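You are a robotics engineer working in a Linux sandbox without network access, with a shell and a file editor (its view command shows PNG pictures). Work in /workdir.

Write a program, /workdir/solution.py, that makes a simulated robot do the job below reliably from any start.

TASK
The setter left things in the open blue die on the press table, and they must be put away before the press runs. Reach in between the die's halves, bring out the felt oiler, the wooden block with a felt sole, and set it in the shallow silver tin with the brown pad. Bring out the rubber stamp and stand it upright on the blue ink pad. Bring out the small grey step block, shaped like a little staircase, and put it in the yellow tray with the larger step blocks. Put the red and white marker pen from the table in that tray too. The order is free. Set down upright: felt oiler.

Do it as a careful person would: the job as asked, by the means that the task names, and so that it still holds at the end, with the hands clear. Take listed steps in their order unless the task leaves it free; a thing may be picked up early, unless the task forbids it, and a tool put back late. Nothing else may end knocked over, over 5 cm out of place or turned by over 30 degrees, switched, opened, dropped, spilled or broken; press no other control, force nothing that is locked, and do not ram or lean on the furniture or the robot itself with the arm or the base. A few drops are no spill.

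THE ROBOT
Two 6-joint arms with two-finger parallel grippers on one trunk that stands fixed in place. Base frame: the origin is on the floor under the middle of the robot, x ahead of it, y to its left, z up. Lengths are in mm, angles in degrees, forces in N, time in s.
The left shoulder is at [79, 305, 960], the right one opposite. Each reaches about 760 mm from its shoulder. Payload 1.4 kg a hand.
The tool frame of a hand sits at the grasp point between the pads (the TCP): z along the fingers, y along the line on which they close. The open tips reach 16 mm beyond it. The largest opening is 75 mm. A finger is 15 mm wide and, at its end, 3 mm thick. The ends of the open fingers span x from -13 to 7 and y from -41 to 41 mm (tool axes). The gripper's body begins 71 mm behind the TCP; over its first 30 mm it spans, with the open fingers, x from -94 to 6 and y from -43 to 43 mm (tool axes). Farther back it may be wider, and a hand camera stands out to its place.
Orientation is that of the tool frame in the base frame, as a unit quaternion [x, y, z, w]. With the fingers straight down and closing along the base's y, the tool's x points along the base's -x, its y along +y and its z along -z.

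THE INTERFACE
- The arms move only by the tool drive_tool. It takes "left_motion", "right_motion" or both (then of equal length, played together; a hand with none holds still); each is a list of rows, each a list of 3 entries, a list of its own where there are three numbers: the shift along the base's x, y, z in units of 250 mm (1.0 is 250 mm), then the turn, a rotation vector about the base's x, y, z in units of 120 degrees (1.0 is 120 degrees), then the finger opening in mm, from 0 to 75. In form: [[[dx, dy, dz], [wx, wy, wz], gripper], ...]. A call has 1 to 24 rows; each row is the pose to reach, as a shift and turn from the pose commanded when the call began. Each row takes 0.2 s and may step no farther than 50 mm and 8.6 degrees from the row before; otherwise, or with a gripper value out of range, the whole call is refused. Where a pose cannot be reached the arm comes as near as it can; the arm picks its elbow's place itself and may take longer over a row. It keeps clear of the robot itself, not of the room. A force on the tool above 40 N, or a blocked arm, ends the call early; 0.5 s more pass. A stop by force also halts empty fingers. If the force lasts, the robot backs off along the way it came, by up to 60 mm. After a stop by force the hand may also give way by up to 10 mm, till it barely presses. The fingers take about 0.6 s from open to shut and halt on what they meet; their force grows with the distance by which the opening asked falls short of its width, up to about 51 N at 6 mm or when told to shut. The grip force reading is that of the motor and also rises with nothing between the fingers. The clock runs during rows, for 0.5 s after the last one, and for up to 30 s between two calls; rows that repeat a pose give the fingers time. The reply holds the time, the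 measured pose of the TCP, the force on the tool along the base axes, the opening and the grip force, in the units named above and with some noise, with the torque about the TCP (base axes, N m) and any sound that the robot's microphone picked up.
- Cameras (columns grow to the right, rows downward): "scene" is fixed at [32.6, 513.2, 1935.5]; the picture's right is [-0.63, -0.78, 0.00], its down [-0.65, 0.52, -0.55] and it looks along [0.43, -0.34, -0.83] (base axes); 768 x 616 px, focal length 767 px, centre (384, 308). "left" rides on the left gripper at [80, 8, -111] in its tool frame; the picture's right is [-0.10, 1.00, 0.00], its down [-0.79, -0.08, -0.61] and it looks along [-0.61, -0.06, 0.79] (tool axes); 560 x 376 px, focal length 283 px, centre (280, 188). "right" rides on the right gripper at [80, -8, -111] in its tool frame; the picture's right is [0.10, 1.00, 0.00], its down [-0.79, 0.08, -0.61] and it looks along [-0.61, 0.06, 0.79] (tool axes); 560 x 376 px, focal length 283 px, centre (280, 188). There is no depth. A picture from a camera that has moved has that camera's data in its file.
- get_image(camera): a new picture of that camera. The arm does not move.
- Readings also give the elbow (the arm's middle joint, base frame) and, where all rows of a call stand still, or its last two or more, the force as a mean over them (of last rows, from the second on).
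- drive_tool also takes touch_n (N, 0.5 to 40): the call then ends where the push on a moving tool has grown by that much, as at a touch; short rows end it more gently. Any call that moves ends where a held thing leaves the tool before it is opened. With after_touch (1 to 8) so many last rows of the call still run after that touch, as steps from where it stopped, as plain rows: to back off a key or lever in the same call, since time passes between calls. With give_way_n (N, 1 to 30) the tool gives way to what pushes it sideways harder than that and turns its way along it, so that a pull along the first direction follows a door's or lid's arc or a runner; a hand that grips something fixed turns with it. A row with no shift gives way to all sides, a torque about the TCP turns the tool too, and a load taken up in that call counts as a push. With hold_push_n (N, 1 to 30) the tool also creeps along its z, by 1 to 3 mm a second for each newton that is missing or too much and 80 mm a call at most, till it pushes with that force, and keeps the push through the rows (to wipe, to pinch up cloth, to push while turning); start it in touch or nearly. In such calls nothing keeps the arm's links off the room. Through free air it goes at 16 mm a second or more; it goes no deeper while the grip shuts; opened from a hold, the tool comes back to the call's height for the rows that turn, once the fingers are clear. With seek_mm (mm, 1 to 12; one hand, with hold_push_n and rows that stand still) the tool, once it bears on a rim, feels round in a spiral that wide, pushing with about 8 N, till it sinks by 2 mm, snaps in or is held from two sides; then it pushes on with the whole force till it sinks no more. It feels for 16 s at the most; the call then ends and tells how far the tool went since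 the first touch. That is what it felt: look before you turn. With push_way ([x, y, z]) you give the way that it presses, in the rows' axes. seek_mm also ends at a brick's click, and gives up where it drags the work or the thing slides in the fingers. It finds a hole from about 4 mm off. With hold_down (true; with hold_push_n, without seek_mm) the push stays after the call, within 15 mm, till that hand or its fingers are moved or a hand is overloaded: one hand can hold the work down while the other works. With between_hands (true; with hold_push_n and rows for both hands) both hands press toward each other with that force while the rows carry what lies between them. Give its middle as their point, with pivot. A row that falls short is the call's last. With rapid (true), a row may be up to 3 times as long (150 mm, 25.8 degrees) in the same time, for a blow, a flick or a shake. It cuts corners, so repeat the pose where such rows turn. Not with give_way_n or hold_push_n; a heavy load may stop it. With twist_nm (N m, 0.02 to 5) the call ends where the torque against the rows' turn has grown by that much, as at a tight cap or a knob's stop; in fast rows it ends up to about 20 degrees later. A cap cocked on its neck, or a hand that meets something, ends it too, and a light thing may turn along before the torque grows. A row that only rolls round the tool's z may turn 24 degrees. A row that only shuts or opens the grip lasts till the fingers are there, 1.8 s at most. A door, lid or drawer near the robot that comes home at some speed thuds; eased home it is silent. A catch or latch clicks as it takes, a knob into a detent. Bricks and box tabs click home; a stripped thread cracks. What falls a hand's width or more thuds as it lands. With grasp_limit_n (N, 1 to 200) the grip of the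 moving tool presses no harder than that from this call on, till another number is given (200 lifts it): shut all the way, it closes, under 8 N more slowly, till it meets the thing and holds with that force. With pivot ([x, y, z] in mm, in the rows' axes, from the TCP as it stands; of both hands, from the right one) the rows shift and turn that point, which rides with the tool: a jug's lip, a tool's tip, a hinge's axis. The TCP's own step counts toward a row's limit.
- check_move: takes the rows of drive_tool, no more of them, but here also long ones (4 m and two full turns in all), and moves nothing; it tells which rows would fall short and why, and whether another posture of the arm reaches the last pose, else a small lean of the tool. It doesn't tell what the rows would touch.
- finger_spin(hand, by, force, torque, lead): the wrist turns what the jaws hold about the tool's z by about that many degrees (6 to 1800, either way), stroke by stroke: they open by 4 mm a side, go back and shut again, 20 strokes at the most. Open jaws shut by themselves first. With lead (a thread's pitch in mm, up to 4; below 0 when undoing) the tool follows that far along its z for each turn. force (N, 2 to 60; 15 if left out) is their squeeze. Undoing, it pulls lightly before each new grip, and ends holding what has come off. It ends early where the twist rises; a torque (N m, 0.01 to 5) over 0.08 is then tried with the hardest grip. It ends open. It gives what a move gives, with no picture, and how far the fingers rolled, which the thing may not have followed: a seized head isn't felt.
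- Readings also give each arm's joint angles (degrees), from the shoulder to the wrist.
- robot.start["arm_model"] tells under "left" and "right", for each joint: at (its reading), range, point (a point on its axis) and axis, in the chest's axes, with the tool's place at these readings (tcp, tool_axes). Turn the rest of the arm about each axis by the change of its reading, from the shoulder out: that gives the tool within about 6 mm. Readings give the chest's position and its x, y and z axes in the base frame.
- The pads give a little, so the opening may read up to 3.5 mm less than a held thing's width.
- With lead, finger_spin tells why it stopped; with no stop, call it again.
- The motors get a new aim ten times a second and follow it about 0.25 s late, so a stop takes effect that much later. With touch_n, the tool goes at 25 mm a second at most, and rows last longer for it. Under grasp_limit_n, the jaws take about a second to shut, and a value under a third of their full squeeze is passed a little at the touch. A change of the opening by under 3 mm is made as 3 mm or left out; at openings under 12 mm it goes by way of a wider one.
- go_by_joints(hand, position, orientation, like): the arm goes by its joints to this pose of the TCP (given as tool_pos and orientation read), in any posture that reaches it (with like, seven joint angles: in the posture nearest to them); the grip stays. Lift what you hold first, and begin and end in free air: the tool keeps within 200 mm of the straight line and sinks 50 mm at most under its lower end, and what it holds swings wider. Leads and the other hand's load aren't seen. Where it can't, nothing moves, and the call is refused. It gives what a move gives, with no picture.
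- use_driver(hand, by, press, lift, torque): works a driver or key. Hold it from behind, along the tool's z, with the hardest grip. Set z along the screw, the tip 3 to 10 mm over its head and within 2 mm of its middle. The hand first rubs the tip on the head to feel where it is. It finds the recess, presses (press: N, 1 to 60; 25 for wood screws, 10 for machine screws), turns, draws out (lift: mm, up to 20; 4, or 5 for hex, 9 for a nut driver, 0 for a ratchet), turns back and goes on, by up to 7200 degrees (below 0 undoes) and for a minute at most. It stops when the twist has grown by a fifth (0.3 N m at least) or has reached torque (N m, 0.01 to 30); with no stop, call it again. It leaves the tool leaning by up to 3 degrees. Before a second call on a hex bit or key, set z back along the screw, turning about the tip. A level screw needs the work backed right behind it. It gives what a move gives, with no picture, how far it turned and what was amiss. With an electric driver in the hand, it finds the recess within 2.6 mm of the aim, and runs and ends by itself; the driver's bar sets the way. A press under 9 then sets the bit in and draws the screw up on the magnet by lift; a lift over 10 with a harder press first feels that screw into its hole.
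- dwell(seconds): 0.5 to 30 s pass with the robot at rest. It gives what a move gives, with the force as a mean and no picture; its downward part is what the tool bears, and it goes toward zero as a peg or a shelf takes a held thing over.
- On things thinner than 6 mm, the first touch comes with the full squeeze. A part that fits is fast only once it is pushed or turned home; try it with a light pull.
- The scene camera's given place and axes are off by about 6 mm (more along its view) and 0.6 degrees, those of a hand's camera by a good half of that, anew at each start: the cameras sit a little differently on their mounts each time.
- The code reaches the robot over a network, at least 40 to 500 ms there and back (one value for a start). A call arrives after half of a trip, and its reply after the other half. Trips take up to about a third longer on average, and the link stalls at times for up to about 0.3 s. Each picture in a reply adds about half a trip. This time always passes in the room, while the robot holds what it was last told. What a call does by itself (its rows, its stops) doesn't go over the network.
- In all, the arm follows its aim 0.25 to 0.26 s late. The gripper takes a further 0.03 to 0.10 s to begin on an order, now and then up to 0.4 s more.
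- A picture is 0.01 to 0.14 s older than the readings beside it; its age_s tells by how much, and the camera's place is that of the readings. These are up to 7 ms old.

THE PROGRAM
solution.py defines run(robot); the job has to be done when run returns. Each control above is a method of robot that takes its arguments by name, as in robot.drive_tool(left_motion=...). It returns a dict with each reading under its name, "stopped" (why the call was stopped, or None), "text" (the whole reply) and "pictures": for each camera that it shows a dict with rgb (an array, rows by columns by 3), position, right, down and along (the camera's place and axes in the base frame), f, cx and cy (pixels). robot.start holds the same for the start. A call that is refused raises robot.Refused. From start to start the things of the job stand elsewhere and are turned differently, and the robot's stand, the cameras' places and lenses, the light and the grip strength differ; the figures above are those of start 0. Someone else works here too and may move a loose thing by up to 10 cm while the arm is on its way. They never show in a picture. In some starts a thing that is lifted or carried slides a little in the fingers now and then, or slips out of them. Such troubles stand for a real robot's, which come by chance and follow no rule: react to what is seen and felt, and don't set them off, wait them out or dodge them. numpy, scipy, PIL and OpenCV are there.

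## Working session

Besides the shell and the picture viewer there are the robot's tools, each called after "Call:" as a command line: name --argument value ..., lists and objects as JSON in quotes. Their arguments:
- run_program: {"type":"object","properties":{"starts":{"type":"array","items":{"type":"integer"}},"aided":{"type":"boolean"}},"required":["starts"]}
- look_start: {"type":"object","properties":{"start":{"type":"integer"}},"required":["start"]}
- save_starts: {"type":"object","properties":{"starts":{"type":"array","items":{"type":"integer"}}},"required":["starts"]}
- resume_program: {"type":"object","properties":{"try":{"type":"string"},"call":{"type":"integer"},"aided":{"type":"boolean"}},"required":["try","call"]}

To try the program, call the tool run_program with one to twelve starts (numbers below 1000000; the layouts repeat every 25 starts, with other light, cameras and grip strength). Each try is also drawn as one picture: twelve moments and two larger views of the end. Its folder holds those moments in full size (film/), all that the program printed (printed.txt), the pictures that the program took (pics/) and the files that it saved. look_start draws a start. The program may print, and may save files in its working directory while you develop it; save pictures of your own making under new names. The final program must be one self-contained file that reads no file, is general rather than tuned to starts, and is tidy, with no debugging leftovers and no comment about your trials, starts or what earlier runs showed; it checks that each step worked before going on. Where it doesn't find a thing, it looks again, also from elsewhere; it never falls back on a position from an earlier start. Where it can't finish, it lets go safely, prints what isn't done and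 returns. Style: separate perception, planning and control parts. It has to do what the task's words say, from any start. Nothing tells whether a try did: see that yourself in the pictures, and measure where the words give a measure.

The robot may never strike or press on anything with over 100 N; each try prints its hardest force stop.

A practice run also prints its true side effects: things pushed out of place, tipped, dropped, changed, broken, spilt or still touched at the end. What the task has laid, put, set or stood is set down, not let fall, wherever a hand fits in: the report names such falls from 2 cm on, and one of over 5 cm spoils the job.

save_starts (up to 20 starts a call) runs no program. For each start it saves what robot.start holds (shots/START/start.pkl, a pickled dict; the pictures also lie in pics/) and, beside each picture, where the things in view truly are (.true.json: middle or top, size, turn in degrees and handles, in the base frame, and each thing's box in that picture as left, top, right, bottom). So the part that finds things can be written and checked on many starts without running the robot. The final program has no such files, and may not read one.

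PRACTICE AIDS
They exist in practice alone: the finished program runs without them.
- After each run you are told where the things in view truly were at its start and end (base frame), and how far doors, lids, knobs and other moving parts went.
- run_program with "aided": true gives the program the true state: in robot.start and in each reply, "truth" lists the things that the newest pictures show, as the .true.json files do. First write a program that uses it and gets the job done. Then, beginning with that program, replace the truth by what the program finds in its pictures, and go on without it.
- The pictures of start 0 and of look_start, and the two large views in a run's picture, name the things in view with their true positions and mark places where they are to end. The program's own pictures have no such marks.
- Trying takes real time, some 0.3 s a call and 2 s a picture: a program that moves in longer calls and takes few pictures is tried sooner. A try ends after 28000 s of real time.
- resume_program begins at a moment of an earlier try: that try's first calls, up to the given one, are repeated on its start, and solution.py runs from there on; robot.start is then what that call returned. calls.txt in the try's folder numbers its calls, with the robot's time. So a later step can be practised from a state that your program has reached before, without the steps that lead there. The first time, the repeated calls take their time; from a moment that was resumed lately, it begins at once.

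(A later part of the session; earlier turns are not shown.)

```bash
    def __init__(self, robot):
        self.arms = [Arm(robot, side) for side in ("left", "right")]
        self.eyes = Eyes(robot, self.arms)
        self.room = self.planner = None

    # -- moving about

    def parking_joints(self, arm):
        """A posture with the hand swung out to the side, out of the scene camera's way."""
        yaw = 80 * arm.mirror
        place = (arm.linkage.points[0] + 250 * about_z(yaw)[:, 0]) * (1, 1, 0) + PARKING_HEIGHT * UP
        return arm.joints_for(Pose(place, pointing(5, yaw)))

    def travel(self, arm, joints):
        path = self.planner.route(arm, joints)
        if path is None:
            raise Setback(f"there is no free way for the {arm.side} arm")
        arm.follow(path, 0.8 if arm.held else 1.0)

    def park(self, arms):
        for arm in arms:
            if not arm.parked:
                self.travel(arm, self.parking_joints(arm))
                arm.parked = True

    def go(self, arm, pose):
        """Bring a hand to a pose in free air, with the other arm out of its way."""
        self.park([other for other in self.arms if other is not arm])
        self.travel(arm, arm.joints_for(pose))

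    # -- looking

    def prepare(self):
        """Swing the arms aside, learn how the cameras sit, and find what is in view."""
        for arm in self.arms:
            if arm.gap < FULL_OPENING - 2:
                arm.set_fingers(FULL_OPENING)
            if arm.pose.p[2] < PARKING_HEIGHT - 10:
                arm.slide(arm.pose.shifted((PARKING_HEIGHT - arm.pose.p[2]) * UP), pace=1.0)
            self.eyes.learn_mount(arm)
            arm.follow(np.linspace(arm.joints, self.parking_joints(arm), 20))
            arm.parked = True
            self.eyes.learn_mount(arm)
        if not any(self.eyes.find_press() for _ in range(3)):
            raise Setback("the press is not in view")
        self.room = self.eyes.room
        self.planner = Planner(self.room, self.arms)
        self.eyes.look_over_scene([kind for kind in LOOSE if kind is not BLOCK])

    def look_at(self, target, wanted, skip=0):
        """Point a hand's camera at a place; tells whether the wanted thing is seen there."""
        views = self.planner.viewpoints(target, wanted)
        if not views:
            return False
        arm, pose = views[min(skip, len(views) - 1)]
        self.go(arm, pose)
        return wanted in self.eyes.look_from_hand(arm, [wanted])

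    def locate(self, kind, last_place=None):
        """See a thing from close by: where it was, else by the scene camera, else on a tour."""
        def where_known(skip=0):
            return kind in self.room.things and self.look_at(self.room.things[kind].middle, kind, skip)

        die = self.room.press.pose.outward(grid([95], (-100, 0, 100), [DIE_HEIGHT + 20]))
        table = self.room.press.pose.outward(grid([-170], (0, -220, 220, -440, 440), [15]))
        if where_known() or where_known(6):
            return
        if kind in self.room.things:
            last_place = self.room.things.pop(kind).middle
        if last_place is None and kind in (BLOCK, OILER, STAMP):
            if any(self.look_at(place, kind) for place in die):
                return
        self.park(self.arms)
        if kind in self.eyes.look_over_scene([kind]) and where_known():
            return
        self.room.things.pop(kind, None)
        tour = np.vstack([table, die])
        if last_place is not None:
            tour = tour[np.argsort(np.linalg.norm(tour - last_place, axis=1))]
        for place in tour:
            if self.look_at(place, kind) and where_known():
                return
        raise Setback(f"the {kind.name} is nowhere to be seen")

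    # -- handling

    def pick(self, arm, kind, grip):
        """Take a thing with the given grip, aiming by a look from just before it."""
        planned, width = self.room.things[kind].pose, kind.widths[grip]
        arm.opening = kind.opening(width)
        self.go(arm, backed_off(planned @ kind.grips[grip]))
        for attempt in range(3):
            if kind not in self.eyes.look_from_hand(arm, [kind]):
                raise Setback(f"the {kind.name} is not where it was")
            pose = self.room.things[kind].pose
            distance, angle = planned.apart(pose)
            if distance > 25 or angle > 15:
                raise Setback(f"the {kind.name} has been moved")
            tool = pose @ kind.grips[grip]
            if arm.pose.apart(backed_off(tool))[0] < 12:
                break
            arm.slide(backed_off(tool))
        arm.slide(backed_off(tool, 0.55))
        arm.settle(backed_off(tool, 0.55))
        if kind is PEN:
            arm.slide(backed_off(tool, 0.12))
            arm.settle(backed_off(tool, 0.12), 3)
            arm.feel_down(tool, 4)
        else:
            arm.slide(tool)
            arm.settle(tool, 2.5)
        note("grip", arm, kind, tool)
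        arm.set_fingers(0, grasp_limit_n=kind.squeeze)
        log("  gap", arm.gap, width)
        if not max(8, width - 19) < arm.gap < width + 19:
            raise Setback(f"the fingers missed the {kind.name}")
        held = arm.pose.inverse() @ self.room.things.pop(kind).pose
        arm.held = Body(kind, held.shifted(-(held @ kind.grips[grip]).p[1] * LEFT))
        tool = arm.pose
        arm.slide(tool.shifted(24 * UP), pace=0.4)
        arm.slide(backed_off(tool))
        self.eyes.look_from_hand(arm)

    def placing(self, arm, places):
        """The best tool pose at which the held thing rests at one of the places."""
        nods = np.array([0, -4, 4, -8, 8])
        grips = arm.held.pose.inverse() @ Pose(R=turns(LEFT, nods))
        option = next(self.planner.placings(arm, arm.held.shape, grips, (nods / 2) ** 2, places, arm.gap), None)
        if option is None:
            raise Setback(f"there is no room to set the {arm.held.shape.name} down")
        log("  placing", round(option.cost, 1), option.place.p, nods[option.grip])
        return option.place @ grips[option.grip]

    def put_down(self, arm, find_places, look):
        """Carry the held thing over one of the places, look again, and set it down."""
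        places = find_places()
        tool = self.placing(arm, places)
        for attempt in range(4):
            self.go(arm, tool.shifted(places.hover * UP))
            look()
            places, before = find_places(), tool
            distance, angle = (tool @ arm.held.pose).apart(places.poses)
            tool = self.placing(arm, places._replace(costs=places.costs + np.minimum(distance / 8 + angle / 8, 12)))
            distance, angle = before.apart(tool)
            if distance < 30 and angle < 20:
                break
        else:
            raise Setback("the place keeps changing")
        if distance > 6 or angle > 5:
            arm.slide(tool.shifted(places.hover * UP))
        low = tool.shifted((45 if places.hover > 80 else 14) * UP)
        arm.slide(low)
        arm.settle(low, 2.5)
        above = arm.feel_down(tool)
        if above > 15:
            raise Setback(f"something is in the way of the {arm.held.shape.name}")
        self.release(arm)

    def release(self, arm):
        kind, pose = arm.held.shape, arm.pose @ arm.held.pose
        note("release", arm, kind, arm.pose)
        self.room.put(kind, level_pose(kind, pose, self.room.bodies()))
        arm.held = None
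        arm.set_fingers(min(FULL_OPENING, arm.gap + RELEASE_PLAY + 3))
        arm.slide(backed_off(arm.pose), pace=0.45)
        arm.set_fingers(FULL_OPENING)

    def carry_home(self, arm):
        kind = arm.held.shape
        home = HOMES[kind]

        def look():
            if home not in self.eyes.look_from_hand(arm, [home]):
                self.locate(home)

        self.put_down(arm, lambda: self.planner.goals(kind, home), look)

    def carry_aside(self, arm, wish):
        kind = arm.held.shape

        def places():
            found = self.planner.waysides(kind, wish.p)
            distance, angle = wish.apart(found.poses)
            return found._replace(costs=found.costs + distance / 15 + angle / 8)

        def look():
            self.eyes.look_from_hand(arm)
            self.eyes.look_over_scene()

        self.put_down(arm, places, look)

    def recover(self, arm):
        """Leave nothing in the hand and draw it back into free air."""
        if arm.held and arm.gap < 8:
            arm.held = None
        if arm.held:
            arm.slide(arm.pose.shifted(30 * UP))
            self.carry_aside(arm, arm.pose @ arm.held.pose)
        elif not arm.parked:
            if arm.gap < 30:
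                arm.set_fingers(40)
            for share in (1.0, 0.5):
                pose = backed_off(arm.pose, share)
                if np.isfinite(strain(arm, arm.joints_for(pose))):
                    arm.slide(pose)
                    break
            arm.set_fingers(FULL_OPENING)

    def put_away(self, kind):
        """Bring one thing to its home, over stops on the table where one grip won't do."""
        home, last_place = HOMES[kind], None
        for attempt in range(10):
            arm = None
            try:
                if home not in self.room.things:
                    self.locate(home)
                self.locate(kind, last_place)
                thing = self.room.things[kind]
                if is_home(thing, self.room.things[home]):
                    return True
                goals = self.planner.goals(kind, home)
                for stops in range(3):
                    move = self.planner.first_move(thing, goals, stops)
                    if move:
                        break
                else:
                    raise Setback(f"no grip brings the {kind.name} to the {home.name}")
                arm = move.arm
                log("PLAN", kind.name, stops, arm.side, round(move.cost, 1), move.place.p,
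                    arm.joints_for(thing.pose @ kind.grips[move.grip]), arm.joints_for(move.place @ kind.grips[move.grip]))
                self.pick(arm, kind, move.grip)
                if stops:
                    self.carry_aside(arm, move.place)
                else:
                    self.carry_home(arm)
            except Setback as setback:
                print(f"Trying again: {setback}.")
                if arm:
                    last_place = arm.pose.p
                    try:
                        self.recover(arm)
                    except Setback as setback:
                        print("recover failed", setback)
        return False


def level_pose(kind, pose, bodies):
    """The pose into which a thing settles when it is let go there."""
    rest = max((rest for rest, _ in kind.rests), key=lambda rest: rest.R[2] @ pose.R[2])
    middle, R = pose.outward(kind.middle), pose.R @ rest.R.T
    places = level_places(bodies)
    places = places[np.linalg.norm((places - middle)[:, :2], axis=1) < 30]
    bottom = pose.outward(kind.corners)[:, 2].min()
    level = places[np.abs(places[:, 2] - bottom).argmin(), 2] if len(places) else bottom
    return Pose([*middle[:2], level], about_z(heading(R[:, 0]))) @ rest


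def run(robot):
    job = Job(robot)
    job.prepare()
    for kind in CARRIED:
        log("RESULT", kind.name, job.put_away(kind))
    job.park(job.arms)

E
cat > ../dev/debug.py <<'E'

import pickle, time, traceback
np.set_printoptions(precision=1, suppress=True, linewidth=200)
_S = dict(t=0, truth={}, n=0, views=[], c0=time.process_time())
_NAMES = {"yellow tray": "parts tray", "oil tin": "oil pad tin"}
def log(*a): print(f"[{_S['n']} {_S['t']:.0f}s]", *a)
def record(arm, reply, rows):
    _S["t"] = reply["time_s"]
    if reply["stopped"] or reply.get("sound") or "out of reach" in reply["text"]:
        log("  !", reply["stopped"], reply.get("sound"), [l for l in reply["text"].split("\n") if "reach" in l], arm.force, arm.gap)
def _true(kind):
    return _S["truth"].get(_NAMES.get(kind.name, kind.name))
def note(what, arm, kind, tool):
    log(" ", what, kind.name, "tool", arm.pose.p, "true", _true(kind), "force", arm.force)
def trace(picture, room, arm, registered, seen):
    log("  view", arm.side, registered, "err", arm.error, [(k.name.split()[-1], (room.things[k].middle - _true(k)[0]).round().tolist() if _true(k) else room.things[k].middle.round().tolist()) for k in seen])
    _S["views"].append(dict(n=_S["n"], side=arm.side, camera=(np.array(picture.camera.p), np.array(picture.camera.R)), gap=arm.gap,
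        mount=(np.array(arm.mount.p), np.array(arm.mount.R)), truth=dict(_S["truth"]), seen=[k.name for k in seen],
        held=arm.held and (arm.held.shape.name, np.array(arm.held.pose.p), np.array(arm.held.pose.R)),
        bodies=[(b.shape.name, np.array(b.pose.p), np.array(b.pose.R)) for b in room.bodies()]))
class _Spy:
    def __init__(s, r): s.r = r; s.start = r.start; s.Refused = r.Refused
    def __getattr__(s, name):
        def call(**kw):
            reply = getattr(s.r, name)(**kw); _S["n"] += 1
            for t in reply.get("truth") or []:
                if "centre" in t: _S["truth"][t["name"]] = (np.array(t["centre"]), t["yaw"], t["tilt"])
            return reply
        return call
_run = run
def run(robot):
    try: _run(_Spy(robot))
    except Exception: traceback.print_exc(); print(traceback.format_exc())
    log("cpu", time.process_time() - _S["c0"])
    pickle.dump(_S["views"], open("views.pkl", "wb"))
E
cat > ../dev/mk.sh <<'E'
#!/bin/bash
cd /workdir; cat src/[0-9]*.py dev/debug.py > solution.py; python -c "import ast;ast.parse(open('solution.py').read())"
E
cd ../dev; cat >> lib.py <<'E'
def log(*a): print(*a)
E
cat > tp.py <<'E'
from ts import *
class R:
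    def __init__(s,d): s.start=d
def setup(s):
    d=load(s); arms=[Arm(R(d),h) for h in('left','right')]; T=truth(s)
    st=[t for t in T if t['name']=='rubber stamp'][0]['centre']
    room=Room(Body(PRESS,Pose([st[0]-90,st[1],900])))
    for t in T:
        if 'centre' not in t: continue
        if t['name'] in KINDS: room.things[KINDS[t['name']]]=Body(KINDS[t['name']],tpose(t))
        if t['name']=='large step block': room.blocks.append(Body(LARGE_BLOCK,tpose(t)))
    for k,dy,dx in((OILER,100,-3),(BLOCK,-110,0)): room.things[k]=Body(k,Pose([st[0]+dx,st[1]+dy,1110],about_z(-90)))
    for a in arms: a.mount=Pose([80,8*a.mirror,-111],np.array([[-.098*a.mirror,-.787,-.609],[.995,-.078*a.mirror,-.06*a.mirror],[0,-.612,.791]]))
    return room,arms,Planner(room,arms)
def lean(T): return round(np.degrees(np.arccos(-T.R[2,2])))
if __name__=='__main__':
  for s in eval(sys.argv[1]):
    room,arms,pl=setup(s); print('start',s,room.press.pose.p,len(room.blocks))
    for k in CARRIED:
        if k not in room.things or HOMES[k] not in room.things: print('  ',k.name,'unknown'); continue
        for step in range(3):
            t0=time.time(); g=pl.goals(k,HOMES[k]); th=room.things[k]
            for stops in range(2):
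                m=pl.first_move(th,g,stops)
                if m: break
            if not m: print('  ',k.name,'NONE',len(g.poses),[len(pl.picks(a,th)) for a in arms],f'{time.time()-t0:.0f}s'); break
            a,b=th.pose@k.grips[m.grip],m.place@k.grips[m.grip]
            print('  ',k.name.split()[-1],stops,m.arm.side,f'{m.cost:.0f}','lean',lean(a),lean(b),'to',m.place.p.round(),m.arm.joints_for(a).round()[2:],m.arm.joints_for(b).round()[2:],f'{time.time()-t0:.0f}s',flush=True)
            room.things[k]=Body(k,m.place)
            if not stops: break
E
export OMP_NUM_THREADS=1 OPENBLAS_NUM_THREADS=1; python tp.py "[0,2,8]"
```

```text
start 0 [650. 280. 900.] 4
   small step block NONE 2347 [2, 0] 8s
   marker pen NONE 32 [0, 0] 2s
   oiler 1 left 24 lean 85 85 to [397. 700. 900.] [49.  3. 81. -1.] [120. -54.  42.  -6.] 14s
   oiler 0 left 7 lean 30 30 to [440. 450. 910.] [ 56.  55.  72. -34.] [100.  38.  78. -21.] 0s
   stamp 1 left 20 lean 90 90 to [397. 550. 900.] [51. -2. 92. -0.] [152. -73.  55.  -0.] 11s
   stamp 0 left 2 lean 30 30 to [387. 274. 914.] [ 93.  43.  78. -21.] [112.  45. 104.  26.] 1s
start 2 [600. 130. 900.] 4
   small step block NONE 2818 [1, 0] 4s
   marker pen NONE 20 [6, 0] 23s
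   oiler 1 left 20 lean 80 80 to [347. 550. 900.] [65.  5. 98.  1.] [156. -55.  49.  -9.] 14s
   oiler 0 left 5 lean 30 30 to [381. 268. 910.] [ 96.  56. 118.  68.] [121.  35.  97.  13.] 0s
   stamp 1 left 12 lean 85 85 to [362. 565. 900.] [ 52.   6. 110.   2.] [157. -61.  71.  -2.] 9s
   stamp 0 left 1 lean 30 30 to [382. 136. 914.] [ 96.  46. 108.  34.] [106.  43.  80. -18.] 0s
start 8 [ 650. -220.  900.] 2
   block 0 right 44 lean 85 5 to [ 460. -411.  920.] [52.  1. 86. -0.] [ 89.  65.  85. 105.] 2s
   marker pen NONE 100 [0, 0] 3s
   oiler 1 right 30 lean 90 90 to [397. 200. 900.] [ 42.  -2. 109.  -0.] [ 94. -53. 144.  -0.] 5s
   oiler 0 left 6 lean 30 30 to [433. -42. 910.] [114.  37. 107.  32.] [ 68.  48. 100.  18.] 0s
   stamp 1 right 22 lean 90 90 to [ 397. -130.  900.] [47. -0. 99. -0.] [163. -75.  58.  -0.] 7s
   stamp 0 right 1 lean 30 30 to [ 397. -230.  914.] [105.  40.  80. -18.] [109.  44. 103.  24.] 1s
```

```bash
cd /workdir; ls -la src dev; wc -l src/*.py; cat dev/mk.sh; cat dev/debug.py
```

```text
dev:
total 316304
drwxr-xr-x 2 agent agent      4096 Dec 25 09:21 .
drwxr-xr-x 8 agent agent      4096 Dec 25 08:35 ..
-rw-r--r-- 1 agent agent       722 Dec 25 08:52 D.json
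-rw-r--r-- 1 agent agent 320350763 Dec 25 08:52 P.pkl
-rw-r--r-- 1 agent agent   1861872 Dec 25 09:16 a.png
-rw-r--r-- 1 agent agent   1554869 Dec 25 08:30 b.png
-rw-r--r-- 1 agent agent      1265 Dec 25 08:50 b2.py
-rw-r--r-- 1 agent agent       573 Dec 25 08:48 b3.py
-rw-r--r-- 1 agent agent       792 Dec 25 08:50 b4.py
-rw-r--r-- 1 agent agent      4588 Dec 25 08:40 bundle.py
-rw-r--r-- 1 agent agent      1460 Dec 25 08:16 cal.py
-rw-r--r-- 1 agent agent      4323 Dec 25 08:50 calib.py
-rw-r--r-- 1 agent agent      2353 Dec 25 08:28 ctl.py
-rw-r--r-- 1 agent agent      2085 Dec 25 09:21 debug.py
-rw-r--r-- 1 agent agent      1050 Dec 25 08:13 e1.py
-rw-r--r-- 1 agent agent      1719 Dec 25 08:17 e2.py
-rw-r--r-- 1 agent agent      1131 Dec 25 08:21 e3.py
-rw-r--r-- 1 agent agent      1301 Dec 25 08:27 e4.py
-rw-r--r-- 1 agent agent      1942 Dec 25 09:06 fing.py
-rw-r--r-- 1 agent agent      2268 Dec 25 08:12 kin.py
-rw-r--r-- 1 agent agent       299 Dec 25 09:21 lib.py
-rwxr-xr-x 1 agent agent       132 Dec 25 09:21 mk.sh
-rw-r--r-- 1 agent agent       862 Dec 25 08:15 mont.py
-rw-r--r-- 1 agent agent      3713 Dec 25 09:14 o1.txt
-rw-r--r-- 1 agent agent      3729 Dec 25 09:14 o2.txt
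-rw-r--r-- 1 agent agent      1680 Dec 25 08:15 ov.py
-rw-r--r-- 1 agent agent       578 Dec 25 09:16 t.py
-rw-r--r-- 1 agent agent      1819 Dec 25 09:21 tp.py
-rw-r--r-- 1 agent agent      1491 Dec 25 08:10 tri.py
-rw-r--r-- 1 agent agent      1608 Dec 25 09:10 ts.py
-rw-r--r-- 1 agent agent      1597 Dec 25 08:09 util.py

src:
total 108
drwxr-xr-x 2 agent agent  4096 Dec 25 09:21 .
drwxr-xr-x 8 agent agent  4096 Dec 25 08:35 ..
-rw-r--r-- 1 agent agent   215 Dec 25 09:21 00_head.py
-rw-r--r-- 1 agent agent  9126 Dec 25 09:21 10_geometry.py
-rw-r--r-- 1 agent agent  8524 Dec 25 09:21 20_models.py
-rw-r--r-- 1 agent agent  3971 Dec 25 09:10 30_kinematics.py
-rw-r--r-- 1 agent agent 15165 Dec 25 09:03 40_perception.py
-rw-r--r-- 1 agent agent  5640 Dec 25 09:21 45_search.py
-rw-r--r-- 1 agent agent  8666 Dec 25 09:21 47_eyes.py
-rw-r--r-- 1 agent agent 12227 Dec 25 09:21 50_planning.py
-rw-r--r-- 1 agent agent  6708 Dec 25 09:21 60_control.py
-rw-r--r-- 1 agent agent 11994 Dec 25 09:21 70_task.py
   10 src/00_head.py
  231 src/10_geometry.py
  181 src/20_models.py
   76 src/30_kinematics.py
  296 src/40_perception.py
  122 src/45_search.py
  188 src/47_eyes.py
  228 src/50_planning.py
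  149 src/60_control.py
  284 src/70_task.py
 1765 total
#!/bin/bash
cd /workdir; cat src/[0-9]*.py dev/debug.py > solution.py; python -c "import ast;ast.parse(open('solution.py').read())"

import pickle, time, traceback
np.set_printoptions(precision=1, suppress=True, linewidth=200)
_S = dict(t=0, truth={}, n=0, views=[], c0=time.process_time())
_NAMES = {"yellow tray": "parts tray", "oil tin": "oil pad tin"}
def log(*a): print(f"[{_S['n']} {_S['t']:.0f}s]", *a)
def record(arm, reply, rows):
    _S["t"] = reply["time_s"]
    if reply["stopped"] or reply.get("sound") or "out of reach" in reply["text"]:
        log("  !", reply["stopped"], reply.get("sound"), [l for l in reply["text"].split("\n") if "reach" in l], arm.force, arm.gap)
def _true(kind):
    return _S["truth"].get(_NAMES.get(kind.name, kind.name))
def note(what, arm, kind, tool):
    log(" ", what, kind.name, "tool", arm.pose.p, "true", _true(kind), "force", arm.force)
def trace(picture, room, arm, registered, seen):
    log("  view", arm.side, registered, "err", arm.error, [(k.name.split()[-1], (room.things[k].middle - _true(k)[0]).round().tolist() if _true(k) else room.things[k].middle.round().tolist()) for k in seen])
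    _S["views"].append(dict(n=_S["n"], side=arm.side, camera=(np.array(picture.camera.p), np.array(picture.camera.R)), gap=arm.gap,
        mount=(np.array(arm.mount.p), np.array(arm.mount.R)), truth=dict(_S["truth"]), seen=[k.name for k in seen],
        held=arm.held and (arm.held.shape.name, np.array(arm.held.pose.p), np.array(arm.held.pose.R)),
        bodies=[(b.shape.name, np.array(b.pose.p), np.array(b.pose.R)) for b in room.bodies()]))
class _Spy:
    def __init__(s, r): s.r = r; s.start = r.start; s.Refused = r.Refused
    def __getattr__(s, name):
        def call(**kw):
            reply = getattr(s.r, name)(**kw); _S["n"] += 1
            for t in reply.get("truth") or []:
                if "centre" in t: _S["truth"][t["name"]] = (np.array(t["centre"]), t["yaw"], t["tilt"])
            return reply
        return call
_run = run
def run(robot):
    try: _run(_Spy(robot))
    except Exception: traceback.print_exc(); print(traceback.format_exc())
    log("cpu", time.process_time() - _S["c0"])
    pickle.dump(_S["views"], open("views.pkl", "wb"))
```

```bash
cd /workdir; cat src/00_head.py src/10_geometry.py src/20_models.py src/30_kinematics.py
```

```text
import heapq
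import itertools
from collections import namedtuple

import cv2
import numpy as np
from scipy.linalg import block_diag
from scipy.spatial import ConvexHull
from scipy.spatial.transform import Rotation

# ----------------------------------------------------------------------------
# Geometry: poses, convex solids and the bodies made of them (mm, degrees)
# ----------------------------------------------------------------------------

AHEAD, LEFT, UP = np.eye(3)
LAYERS = ("edge cosine", "edge sine", "tan", "yellow", "red", "blue", "teal",
          "grey", "white", "black", "busy", "plain")


def turn(vector):
    """The rotation matrix of a rotation vector."""
    return cv2.Rodrigues(np.radians(np.asarray(vector, float)))[0]


def turn_vector(matrix):
    """The rotation vector of a rotation matrix."""
    return np.degrees(Rotation.from_matrix(np.array(matrix)).as_rotvec())


def turns(axis, angles):
    """The rotation matrices for many angles about one axis."""
    cross = np.cross(np.eye(3), axis)
    angles = np.radians(angles)[..., None, None]
    return np.eye(3) + np.sin(angles) * cross + (1 - np.cos(angles)) * (cross @ cross)


def angle_about(axis, start, end):
    """The turn about the axis that brings the direction start to end."""
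    flat = (start * end).sum(-1) - (start @ axis) * (end @ axis)
    return np.degrees(np.arctan2(np.cross(start, end) @ axis, flat))


def rotated(matrices, vectors):
    return (matrices @ vectors[..., None])[..., 0]


def about_z(angle):
    return turns(UP, angle)


def unit(vector):
    return vector / np.maximum(np.linalg.norm(vector, axis=-1, keepdims=True), 1e-9)


def heading(vector):
    return float(np.degrees(np.arctan2(vector[1], vector[0])))


def wrapped(angle, period=360.0):
    return (angle + period / 2) % period - period / 2


def ramp(value, low, high):
    return np.clip((value - low) / (high - low), 0, 1)


def grid(*axes):
    """All combinations of the given values, one in each row."""
    return np.stack(np.meshgrid(*axes, indexing="ij"), -1).reshape(-1, len(axes)).astype(float)


class Pose:
    """A place p and an orientation R, or whole arrays of them."""

    def __init__(self, p=(0, 0, 0), R=np.eye(3)):
        p, R = np.asarray(p, float), np.asarray(R, float)
        many = np.broadcast_shapes(p.shape[:-1], R.shape[:-2])
        self.p, self.R = np.broadcast_to(p, many + (3,)), np.broadcast_to(R, many + (3, 3))

    @staticmethod
    def joined(poses):
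        return Pose(np.vstack([pose.p.reshape(-1, 3) for pose in poses]),
                    np.vstack([pose.R.reshape(-1, 3, 3) for pose in poses]))

    def __len__(self):
        return len(self.p)

    def __getitem__(self, index):
        return Pose(self.p[index], self.R[index])

    def __matmul__(self, other):
        return Pose(self.p + rotated(self.R, other.p), self.R @ other.R)

    def inverse(self):
        back = self.R.swapaxes(-1, -2)
        return Pose(-rotated(back, self.p), back)

    def outward(self, points):
        points = np.asarray(points, float)
        if points.ndim == 1:
            return rotated(self.R, points) + self.p
        return points @ self.R.swapaxes(-1, -2) + self.p[..., None, :]

    def inward(self, points):
        return (np.asarray(points, float) - self.p) @ self.R

    def shifted(self, shift):
        return Pose(self.p + shift, self.R)

    def offset(self, other):
        """The shift and the turn that lead from this pose to the other."""
        return other.p - self.p, turn_vector(other.R @ self.R.T)

    def apart(self, other):
        """The distance and the angle between this pose and the other."""
        return tuple(np.linalg.norm(part, axis=-1) for part in self.offset(other))


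class Solid:
    """A convex part with the name of its paint (None: it is not looked for)."""

    def __init__(self, points, paint=None, creases=False):
        points = np.asarray(points, float)
        hull = ConvexHull(points)
        self.points, self.paint, self.creases = points[hull.vertices], paint, creases
        self.low, self.high = points.min(0), points.max(0)
        self.middle = (self.low + self.high) / 2
        self.radius = np.linalg.norm(self.points - self.middle, axis=1).max()
        self.planes = np.unique(hull.equations.round(5), axis=0)
        ends, sides = [], []
        for face, (corners, neighbours) in enumerate(zip(hull.simplices, hull.neighbors)):
            for k, other in enumerate(neighbours):
                pair = hull.equations[[face, other], :3]
                if other > face and pair[0] @ pair[1] < 0.9999:
                    ends.append(points[np.delete(corners, k)])
                    sides.append(pair)
        self.edge_ends, self.edge_sides = np.array(ends), np.array(sides)

    def distance(self, points):
        """A lower bound of the distance from the solid; below 0 inside it."""
        return (points @ self.planes[:, :3].T + self.planes[:, 3]).max(-1)

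    def entry(self, eye, points, swell=0.0):
        """The share of the way from the eye to each point at which the solid is met."""
        start = self.planes[:, :3] @ eye + self.planes[:, 3] - swell
        rate = (points - eye) @ self.planes[:, :3].T
        rate[np.abs(rate) < 1e-9] = 1e-9
        share = -start / rate
        enter = np.where(rate < 0, share, 0.0).max(1).clip(0)
        leave = np.where(rate > 0, share, np.inf).min(1)
        return np.where(enter < leave, enter, np.inf)


def box(x, y, z, paint=None, bevel=0.0, creases=False):
    """A box between the given limits, with rounded edges if bevel is given."""
    low, high = np.sort(np.array([x, y, z], float), axis=1).T
    signs = grid((-1, 1), (-1, 1), (-1, 1))
    corners = (low + high) / 2 + signs * ((high - low) / 2 - bevel)
    if bevel:
        ways = unit(grid((0, 1), (0, 1), (0, 1))[1:])
        corners = (corners[:, None] + bevel * signs[:, None] * ways).reshape(-1, 3)
    return Solid(corners, paint, creases)


def lathe(profile, paint=None, at=(0, 0, 0), axis=2, sides=16):
    """A solid of revolution from (place along the axis, radius) pairs."""
    angles = np.arange(sides) * 2 * np.pi / sides
    points = np.array([(r * np.cos(a), r * np.sin(a), h) for h, r in profile for a in angles])
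    return Solid(np.roll(points, (axis + 1) % 3, axis=1) + at, paint)


def walls(foot, top, height, thickness, paint, corner):
    """The four walls of an open box; foot and top are its outer half sizes."""
    solids = []
    for axis, sign in itertools.product((0, 1), (-1, 1)):
        points = []
        for half, z in ((foot, height[0]), (top, height[1])):
            for inset, end in itertools.product((0, thickness), (-1, 1)):
                point = [0, 0, z]
                point[axis] = sign * (half[axis] - inset)
                point[1 - axis] = end * (half[1 - axis] - corner)
                points.append(point)
        solids.append(Solid(points, paint))
    return solids


class Shape:
    """A rigid set of solids, with points spread along the edges of the painted ones."""

    def __init__(self, name, solids, spacing=2.0):
        self.name, self.solids = name, solids
        self.corners = np.vstack([solid.points for solid in solids])
        self.middle = (self.corners.min(0) + self.corners.max(0)) / 2
        self.radius = np.linalg.norm(self.corners - self.middle, axis=1).max()
        marks = []
        for solid in (solid for solid in solids if solid.paint):
            for (start, end), sides in zip(solid.edge_ends, solid.edge_sides):
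                count = max(1, round(np.linalg.norm(end - start) / spacing))
                marks += [(start + (k + 0.5) / count * (end - start), unit(end - start), sides,
                           solid.middle, LAYERS.index(solid.paint), solid.creases) for k in range(count)]
        if marks:
            (self.points, self.tangents, self.sides,
             self.cores, self.layers, self.creases) = map(np.array, zip(*marks))


class Body:
    """A shape at a pose."""

    def __init__(self, shape, pose):
        self.shape, self.pose = shape, pose

    @property
    def middle(self):
        return self.pose.outward(self.shape.middle)

    @property
    def corners(self):
        return self.pose.outward(self.shape.corners)

    def distance(self, points, beyond=60.0):
        """How far each point is from the body, up to the given limit."""
        points = self.pose.inward(points)
        gaps = np.full(len(points), beyond)
        low, high = points.min(0) - beyond, points.max(0) + beyond
        for solid in self.shape.solids:
            if (solid.low < high).all() and (solid.high > low).all():
                gaps = np.minimum(gaps, solid.distance(points))
        return gaps

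    def entry(self, eye, points, swell=0.0):
        """The share of the way from the eye to each point at which the body is met."""
        eye, points = self.pose.inward(eye), self.pose.inward(points)
        ways = unit(points - eye)
        shares = np.full(len(points), np.inf)
        for solid in self.shape.solids:
            offset = solid.middle - eye
            near = offset @ offset - (ways @ offset) ** 2 < (solid.radius + 2 * abs(swell)) ** 2
            if near.any():
                shares[near] = np.minimum(shares[near], solid.entry(eye, points[near], swell))
        return shares


# ----------------------------------------------------------------------------
# Models: the shapes of the press, the loose things and the hand
# ----------------------------------------------------------------------------

TABLE_HEIGHT = 900.0
TABLE_EDGE = -303.0
DIE_HEIGHT = 210.0
SLOTS = (-780, -592, -404, -214, 152, 340, 528, 716)
SLOT_WIDTH = 28.0
FULL_OPENING = 75.0


def press_shape():
    """The press; its origin is on the table, under the front face of the die."""
    solids = [
        box((TABLE_EDGE, 700), (-1100, 1100), (-600, 0), "plain", creases=True),
        box((TABLE_EDGE - 35, TABLE_EDGE), (-1100, 1100), (-600, -60)),
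        box((-12, 480), (-360, 300), (0, 20)),
        box((5, 455), (-178, 210), (20, 120)),
        box((0, 460), (-250, 250), (120, 159), "teal", creases=True),
        box((55, 404), (-183, 183), (159, DIE_HEIGHT), "plain", creases=True),
        box((108, 360), (-138, 138), (386, 448)),
        box((0, 460), (-250, 250), (448, 486), "teal", creases=True),
        box((-72, 600), (-600, 600), (486, 1000)),
        box((-5, 60), (280, 465), (0, 75)),
    ]
    solids += [box((TABLE_EDGE + 2, -15), (y - SLOT_WIDTH / 2, y + SLOT_WIDTH / 2), (-1, 0.2),
                   "black") for y in SLOTS]
    for side in (-1, 1):
        solids += [
            box((5, 56), (side * 67, side * 140), (159, 208.3), "teal", creases=True),
            lathe([(159, 26), (198, 26), (210, 17)], "plain", (35, side * 207, 0)),
            lathe([(349, 16.4), (400, 16.4), (448, 14)], "plain", (35, side * 207, 0)),
            box((81, 92), (side * 143, side * 153), (210, 220)),
        ]
    return Shape("press", solids, spacing=4.0)


def stand_shape():
    """The robot's own base plate and its camera pole."""
    return Shape("stand", [box((-120, 150), (-430, 430), (800, 893)),
                           box((-160, 10), (-50, 50), (893, 1600))])


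def hand_shape(gap, mirror):
    """What the hand's camera sees of its gripper; mirror is 1 on the left, -1 on the right."""
    solids = [box((-94, 6), (-46, 46), (-101, -70)),
              box((-4, 6), (mirror * (gap / 2 - 36), mirror * (gap / 2 + 24)), (-72, -63))]
    tip = [(6, 0, 16), (6, 2, 15), (-1, 0, 16), (-1, 2, 15)]
    knee = [(9, 0, -12), (6, 8, -12), (-21, 0, -12), (-21, 8, -12)]
    root = [(15, 0, -66), (6, 25, -50), (6, 25, -66), (-58, 0, -66), (-58, 25, -66)]
    solids += [Solid((np.array(part) + (0, gap / 2, 0)) * (1, side, 1))
               for side in (-1, 1) for part in (tip + knee, knee + root)]
    return Shape("hand", solids)


# the edges of the open left gripper that its camera sees
FINGER_LINES = np.array([
    [(-3.6, -36.5, 11.7), (-44.2, -36.5, -46.0)], [(-4.6, 36.3, 12.6), (-40.2, 37.5, -31.1)],
    [(6.5, -40.0, 14.4), (5.2, -46.1, -12.4)], [(5.6, 40.1, 13.8), (5.6, 44.1, -8.9)],
    [(5.3, -46.9, -14.3), (5.8, -61.0, -49.0)], [(5.4, 45.1, -12.4), (5.9, 58.3, -45.0)],
    [(5.1, -37.7, 9.5), (5.2, -42.4, -60.4)], [(5.3, 38.9, 9.6), (5.4, 40.9, -60.4)],
    [(5.6, -63.0, -61.2), (-12.0, -59.8, -67.7)], [(5.8, 6.5, -63.5), (5.5, 26.3, -63.3)],
])


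def hand_balls(gap):
    """Balls (x, y, z, radius) that fill the hand and its camera, in the tool frame."""
    rows = ((14, 2, -3), (5, 2.5, -12), (-5, 3.5, -24), (-17, 5, -38),
            (-30, 7, -52), (-44, 10, -70), (-59, 12, -82))
    balls = [(x, side * (gap / 2 + r), z, r) for z, r, far in rows for side in (-1, 1)
             for x in np.linspace(7 - r, far, 2 + int(-far / 22))]
    balls += [(x, y, -90, 21) for x in (-14, -44, -74) for y in (-26, 0, 26)]
    balls += [(-44, 0, z, 31) for z in (-125, -165)]
    balls += [(x, 0, -120, 12) for x in (0, 20, 40, 60)]
    return np.array(balls + [(88, side * 8, -122, 22) for side in (-1, 1)], float)


def stairs(length, height):
    tread, rise = length / 6, height / 5
    return [box((k * tread - length / 2, length / 2), (-16, 16), (k * rise, (k + 1) * rise),
                "grey", creases=True) for k in range(5)]


def pinches(point, axis, step=5.0):
    """Tool poses at a point that close along the axis, from all the way round."""
    axis = unit(np.array(axis, float))
    ahead = unit(np.cross(axis, np.cross(-UP, axis)))
    first = np.array([np.c_[np.cross(way, ahead), way, ahead] for way in (axis, -axis)])
    return Pose.joined([Pose(point, turns(axis, np.arange(0, 360, step)) @ R) for R in first])


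class Kind(Shape):
    """A loose thing: its shape, the ways it can lie and the ways it can be gripped.

    key is the paint that gives its first solid away. soles are the directions that
    can point down, each with the turn after which the thing looks the same again.
    grips are tool poses, each set with the width there and a cost; play is how much
    wider the fingers open to take it.
    """

    def __init__(self, name, solids, key, soles, grips=(), play=36.0, squeeze=40.0):
        super().__init__(name, solids)
        self.key, self.play, self.squeeze = key, play, squeeze
        self.rests = [(self.resting_on(sole), period) for sole, period in soles]
        skin = np.vstack([self.corners, self.points])
        self.skin = skin[np.unique(skin // 9, axis=0, return_index=True)[1]]
        if grips:
            grips = [(poses[self.fitting(poses, width)], width, cost) for poses, width, cost in grips]
            self.grips = Pose.joined([grip[0] for grip in grips])
            self.widths, self.grip_costs = (
                np.concatenate([[grip[k]] * len(grip[0]) for grip in grips]) for k in (1, 2))

    def opening(self, width):
        return min(FULL_OPENING, width + self.play)

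    def fitting(self, poses, width):
        """Which tool poses keep the open hand clear of the thing itself."""
        balls = hand_balls(self.opening(width))
        gaps = Body(self, Pose()).distance(poses.outward(balls[:, :3]).reshape(-1, 3))
        return (gaps.reshape(len(poses), -1) - balls[:, 3]).min(1) > 3

    def resting_on(self, sole):
        """The pose in which the thing lies on the origin with that direction down."""
        sole = unit(np.array(sole, float))
        axis = unit(np.cross(sole, -UP)) if abs(sole[2]) < 1 else AHEAD
        R = turns(axis, np.degrees(np.arccos(-sole[2])))
        return Pose([*-(R @ self.middle)[:2], -(self.corners @ R[2]).min()], R)


DOWN = (0, 0, -1)
PRESS = press_shape()
STAND = Body(stand_shape(), Pose())
OILER = Kind(
    "felt oiler",
    [box((-30, 30), (-22.5, 22.5), (0, 18.3), "tan", 3),
     box((-30, 30), (-22.5, 22.5), (18.3, 46), "tan", 4)],
    "tan", [(DOWN, 180), ((0, 1, 0), 360), ((1, 0, 0), 360), ((0, 0, 1), 180)],
    [(pinches((0, 0, 30), (1, 0, 0)), 60, 2), (pinches((0, 0, 30), (0, 1, 0)), 45, 0)])
STAMP = Kind(
    "rubber stamp",
    [box((-31, 31), (-16, 16), (4, 16), "tan", 2),
     box((-29, 29), (-14, 14), (0, 4)),
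     lathe([(16, 8.4), (35, 7.4)], "tan"),
     lathe([(35, 7.4), (55, 15), (62, 16.3), (68, 15), (74, 10.5), (78, 3)], "tan")],
    "tan", [(DOWN, 180), ((0, 1, 0), 360), ((1, 0, 0.31), 360)],
    [(pinches((0, 0, 58), about_z(angle)[0]), 32, 0) for angle in range(0, 180, 15)])
BLOCK = Kind(
    "small step block", stairs(51, 34), "busy",
    [(DOWN, 360), ((0, 1, 0), 360), ((0, -1, 0), 360), ((1, 0, 0), 360), ((-0.8, 0, 1), 360)],
    [(pinches((8.5, 0, 22), (1, 0, 0)), 34, 3), (pinches((8, 0, 20), (0, 1, 0)), 32, 0)])
PEN = Kind(
    "marker pen",
    [lathe([(20, 10), (64, 10), (67.5, 8)], "red", (0, 0, 9), axis=0),
     lathe([(-60, 9), (20, 9)], "white", (0, 0, 9), axis=0),
     lathe([(-67.5, 8.5), (-60, 8.5)], "red", (0, 0, 9), axis=0)],
    "red", [(DOWN, 360)],
    [(pinches((along, 0, 9), turns(AHEAD, lean)[1]) @ Pose((0, 0, -9 - abs(lean) / 8)), 18,
      (lean / 10) ** 2 + abs(along) / 10) for lean in range(-24, 25, 6) for along in (-18, 0, 18)],
    play=22.0, squeeze=30.0)
TIN = Kind(
    "oil tin",
    [box((-56.4, 56.4), (-40.8, 40.8), (0, 10.5), "tan"),
     *walls((60, 45), (60, 45), (0, 16), 2, "plain", 8)],
    "tan", [(DOWN, 180)])
INK_PAD = Kind(
    "ink pad",
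    [box((-48, 48), (-29, 29), (13, 14), "blue"),
     box((-55, 55), (-36, 36), (0, 13), "plain"),
     box((-55, 55), (37, 108), (0, 9), "plain")],
    "blue", [(DOWN, 360)])
TRAY = Kind(
    "yellow tray",
    [box((-76, 76), (-106, 106), (0, 4)),
     *walls((77, 107), (80, 110), (0, 75), 4, "yellow", 10)],
    "yellow", [(DOWN, 180)])
LARGE_BLOCK = Kind("large step block", stairs(60, 40), "grey", [(DOWN, 360)])
CARRIED = (BLOCK, PEN, OILER, STAMP)
LOOSE = (TRAY, INK_PAD, TIN, PEN, OILER, STAMP, BLOCK)


# ----------------------------------------------------------------------------
# Kinematics of one arm
# ----------------------------------------------------------------------------

JOINTS = [0, 1, 3, 4, 5, 6]


class Linkage:
    """An arm with an upright first joint, three parallel ones and a two-joint wrist."""

    def __init__(self, model, chest):
        self.zero = np.array(model["at"])[JOINTS]
        self.low, self.high = np.array(model["range"])[JOINTS].T
        self.points = chest.outward(np.array(model["point"])[JOINTS])
        self.axes = unit(np.array(model["axis"])[JOINTS] @ chest.R.T)
        tool_axes = Rotation.from_matrix(np.array(model["tool_axes"]).T).as_matrix()
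        self.tool = chest @ Pose(model["tcp"], tool_axes)
        self.wrist = self.points[4] + self.axes[4] * ((self.points[5] - self.points[4]) @ self.axes[4])

    def links(self, joints):
        """How each link has moved from where it is at the model's readings."""
        motions, motion = [], Pose()
        for k, (point, axis) in enumerate(zip(self.points, self.axes)):
            R = turns(axis, joints[..., k] - self.zero[k])
            motion = motion @ Pose(point - R @ point, R)
            motions.append(motion)
        return motions

    def forward(self, joints):
        return self.links(joints)[-1] @ self.tool

    def balls(self, joints, hand):
        """The middles and radii of balls that fill the arm, with those of its hand."""
        _, shoulder, elbow, knuckle, motor, _ = self.points
        parts = [(1, np.linspace(shoulder, elbow, 6), 42), (2, np.linspace(elbow, knuckle, 6), 42),
                 (3, [motor + k * unit(motor - self.wrist) for k in (8, 40)], 35),
                 (5, self.tool.outward(hand[:, :3]), hand[:, 3])]
        links = self.links(joints)
        return (np.concatenate([links[k].outward(middles) for k, middles, _ in parts], axis=-2),
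                np.concatenate([np.broadcast_to(radii, len(middles)) for _, middles, radii in parts]))

    def twists(self, joints, point):
        """The shift of a point of the tool, and its turn, for a degree of each joint."""
        links = self.links(joints)
        axes = np.array([link.R @ axis for link, axis in zip(links, self.axes)])
        origins = np.array([link.outward(origin) for link, origin in zip(links, self.points)])
        return np.c_[np.radians(np.cross(axes, point - origins)), axes]

    def inverse(self, poses):
        """The joint angles for tool poses, elbow up; NaN where they are out of reach."""
        base, shoulder, elbow, knuckle = self.points[:4]
        upright, hinge, _, _, swing, roll = self.axes
        motion = poses @ self.tool.inverse()
        wrist = motion.outward(self.wrist) - base
        first = angle_about(upright, self.wrist - base, wrist)
        undo = turns(upright, -first)
        R, wrist = undo @ motion.R, rotated(undo, wrist) + base

        along, across = hinge @ roll, hinge @ np.cross(swing, roll)
        aside = (R @ roll) @ hinge / np.hypot(along, across)
        fifth = np.degrees(np.arcsin(aside.clip(-1, 1)) * np.sign(across) - np.arctan(along / across))
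        pitch = angle_about(hinge, turns(swing, fifth) @ roll, R @ roll)
        sixth = angle_about(roll, hinge @ R, turns(swing, -fifth) @ hinge)

        span = wrist - turns(hinge, pitch) @ (self.wrist - knuckle) - shoulder
        upper, fore = elbow - shoulder, knuckle - elbow
        cosine = ((span ** 2).sum(-1) - upper @ upper - fore @ fore) / (
            2 * np.linalg.norm(upper) * np.linalg.norm(fore))
        bend = np.degrees(np.arccos(np.where(np.abs(cosine) < 1, cosine, np.nan)))
        third = bend - angle_about(hinge, upper, fore)
        second = angle_about(hinge, upper + turns(hinge, third) @ fore, span)
        change = np.stack([first, second, third, pitch - second - third, fifth, sixth], -1)
        middle = (self.low + self.high) / 2
        return middle + wrapped(self.zero + change - middle)
```

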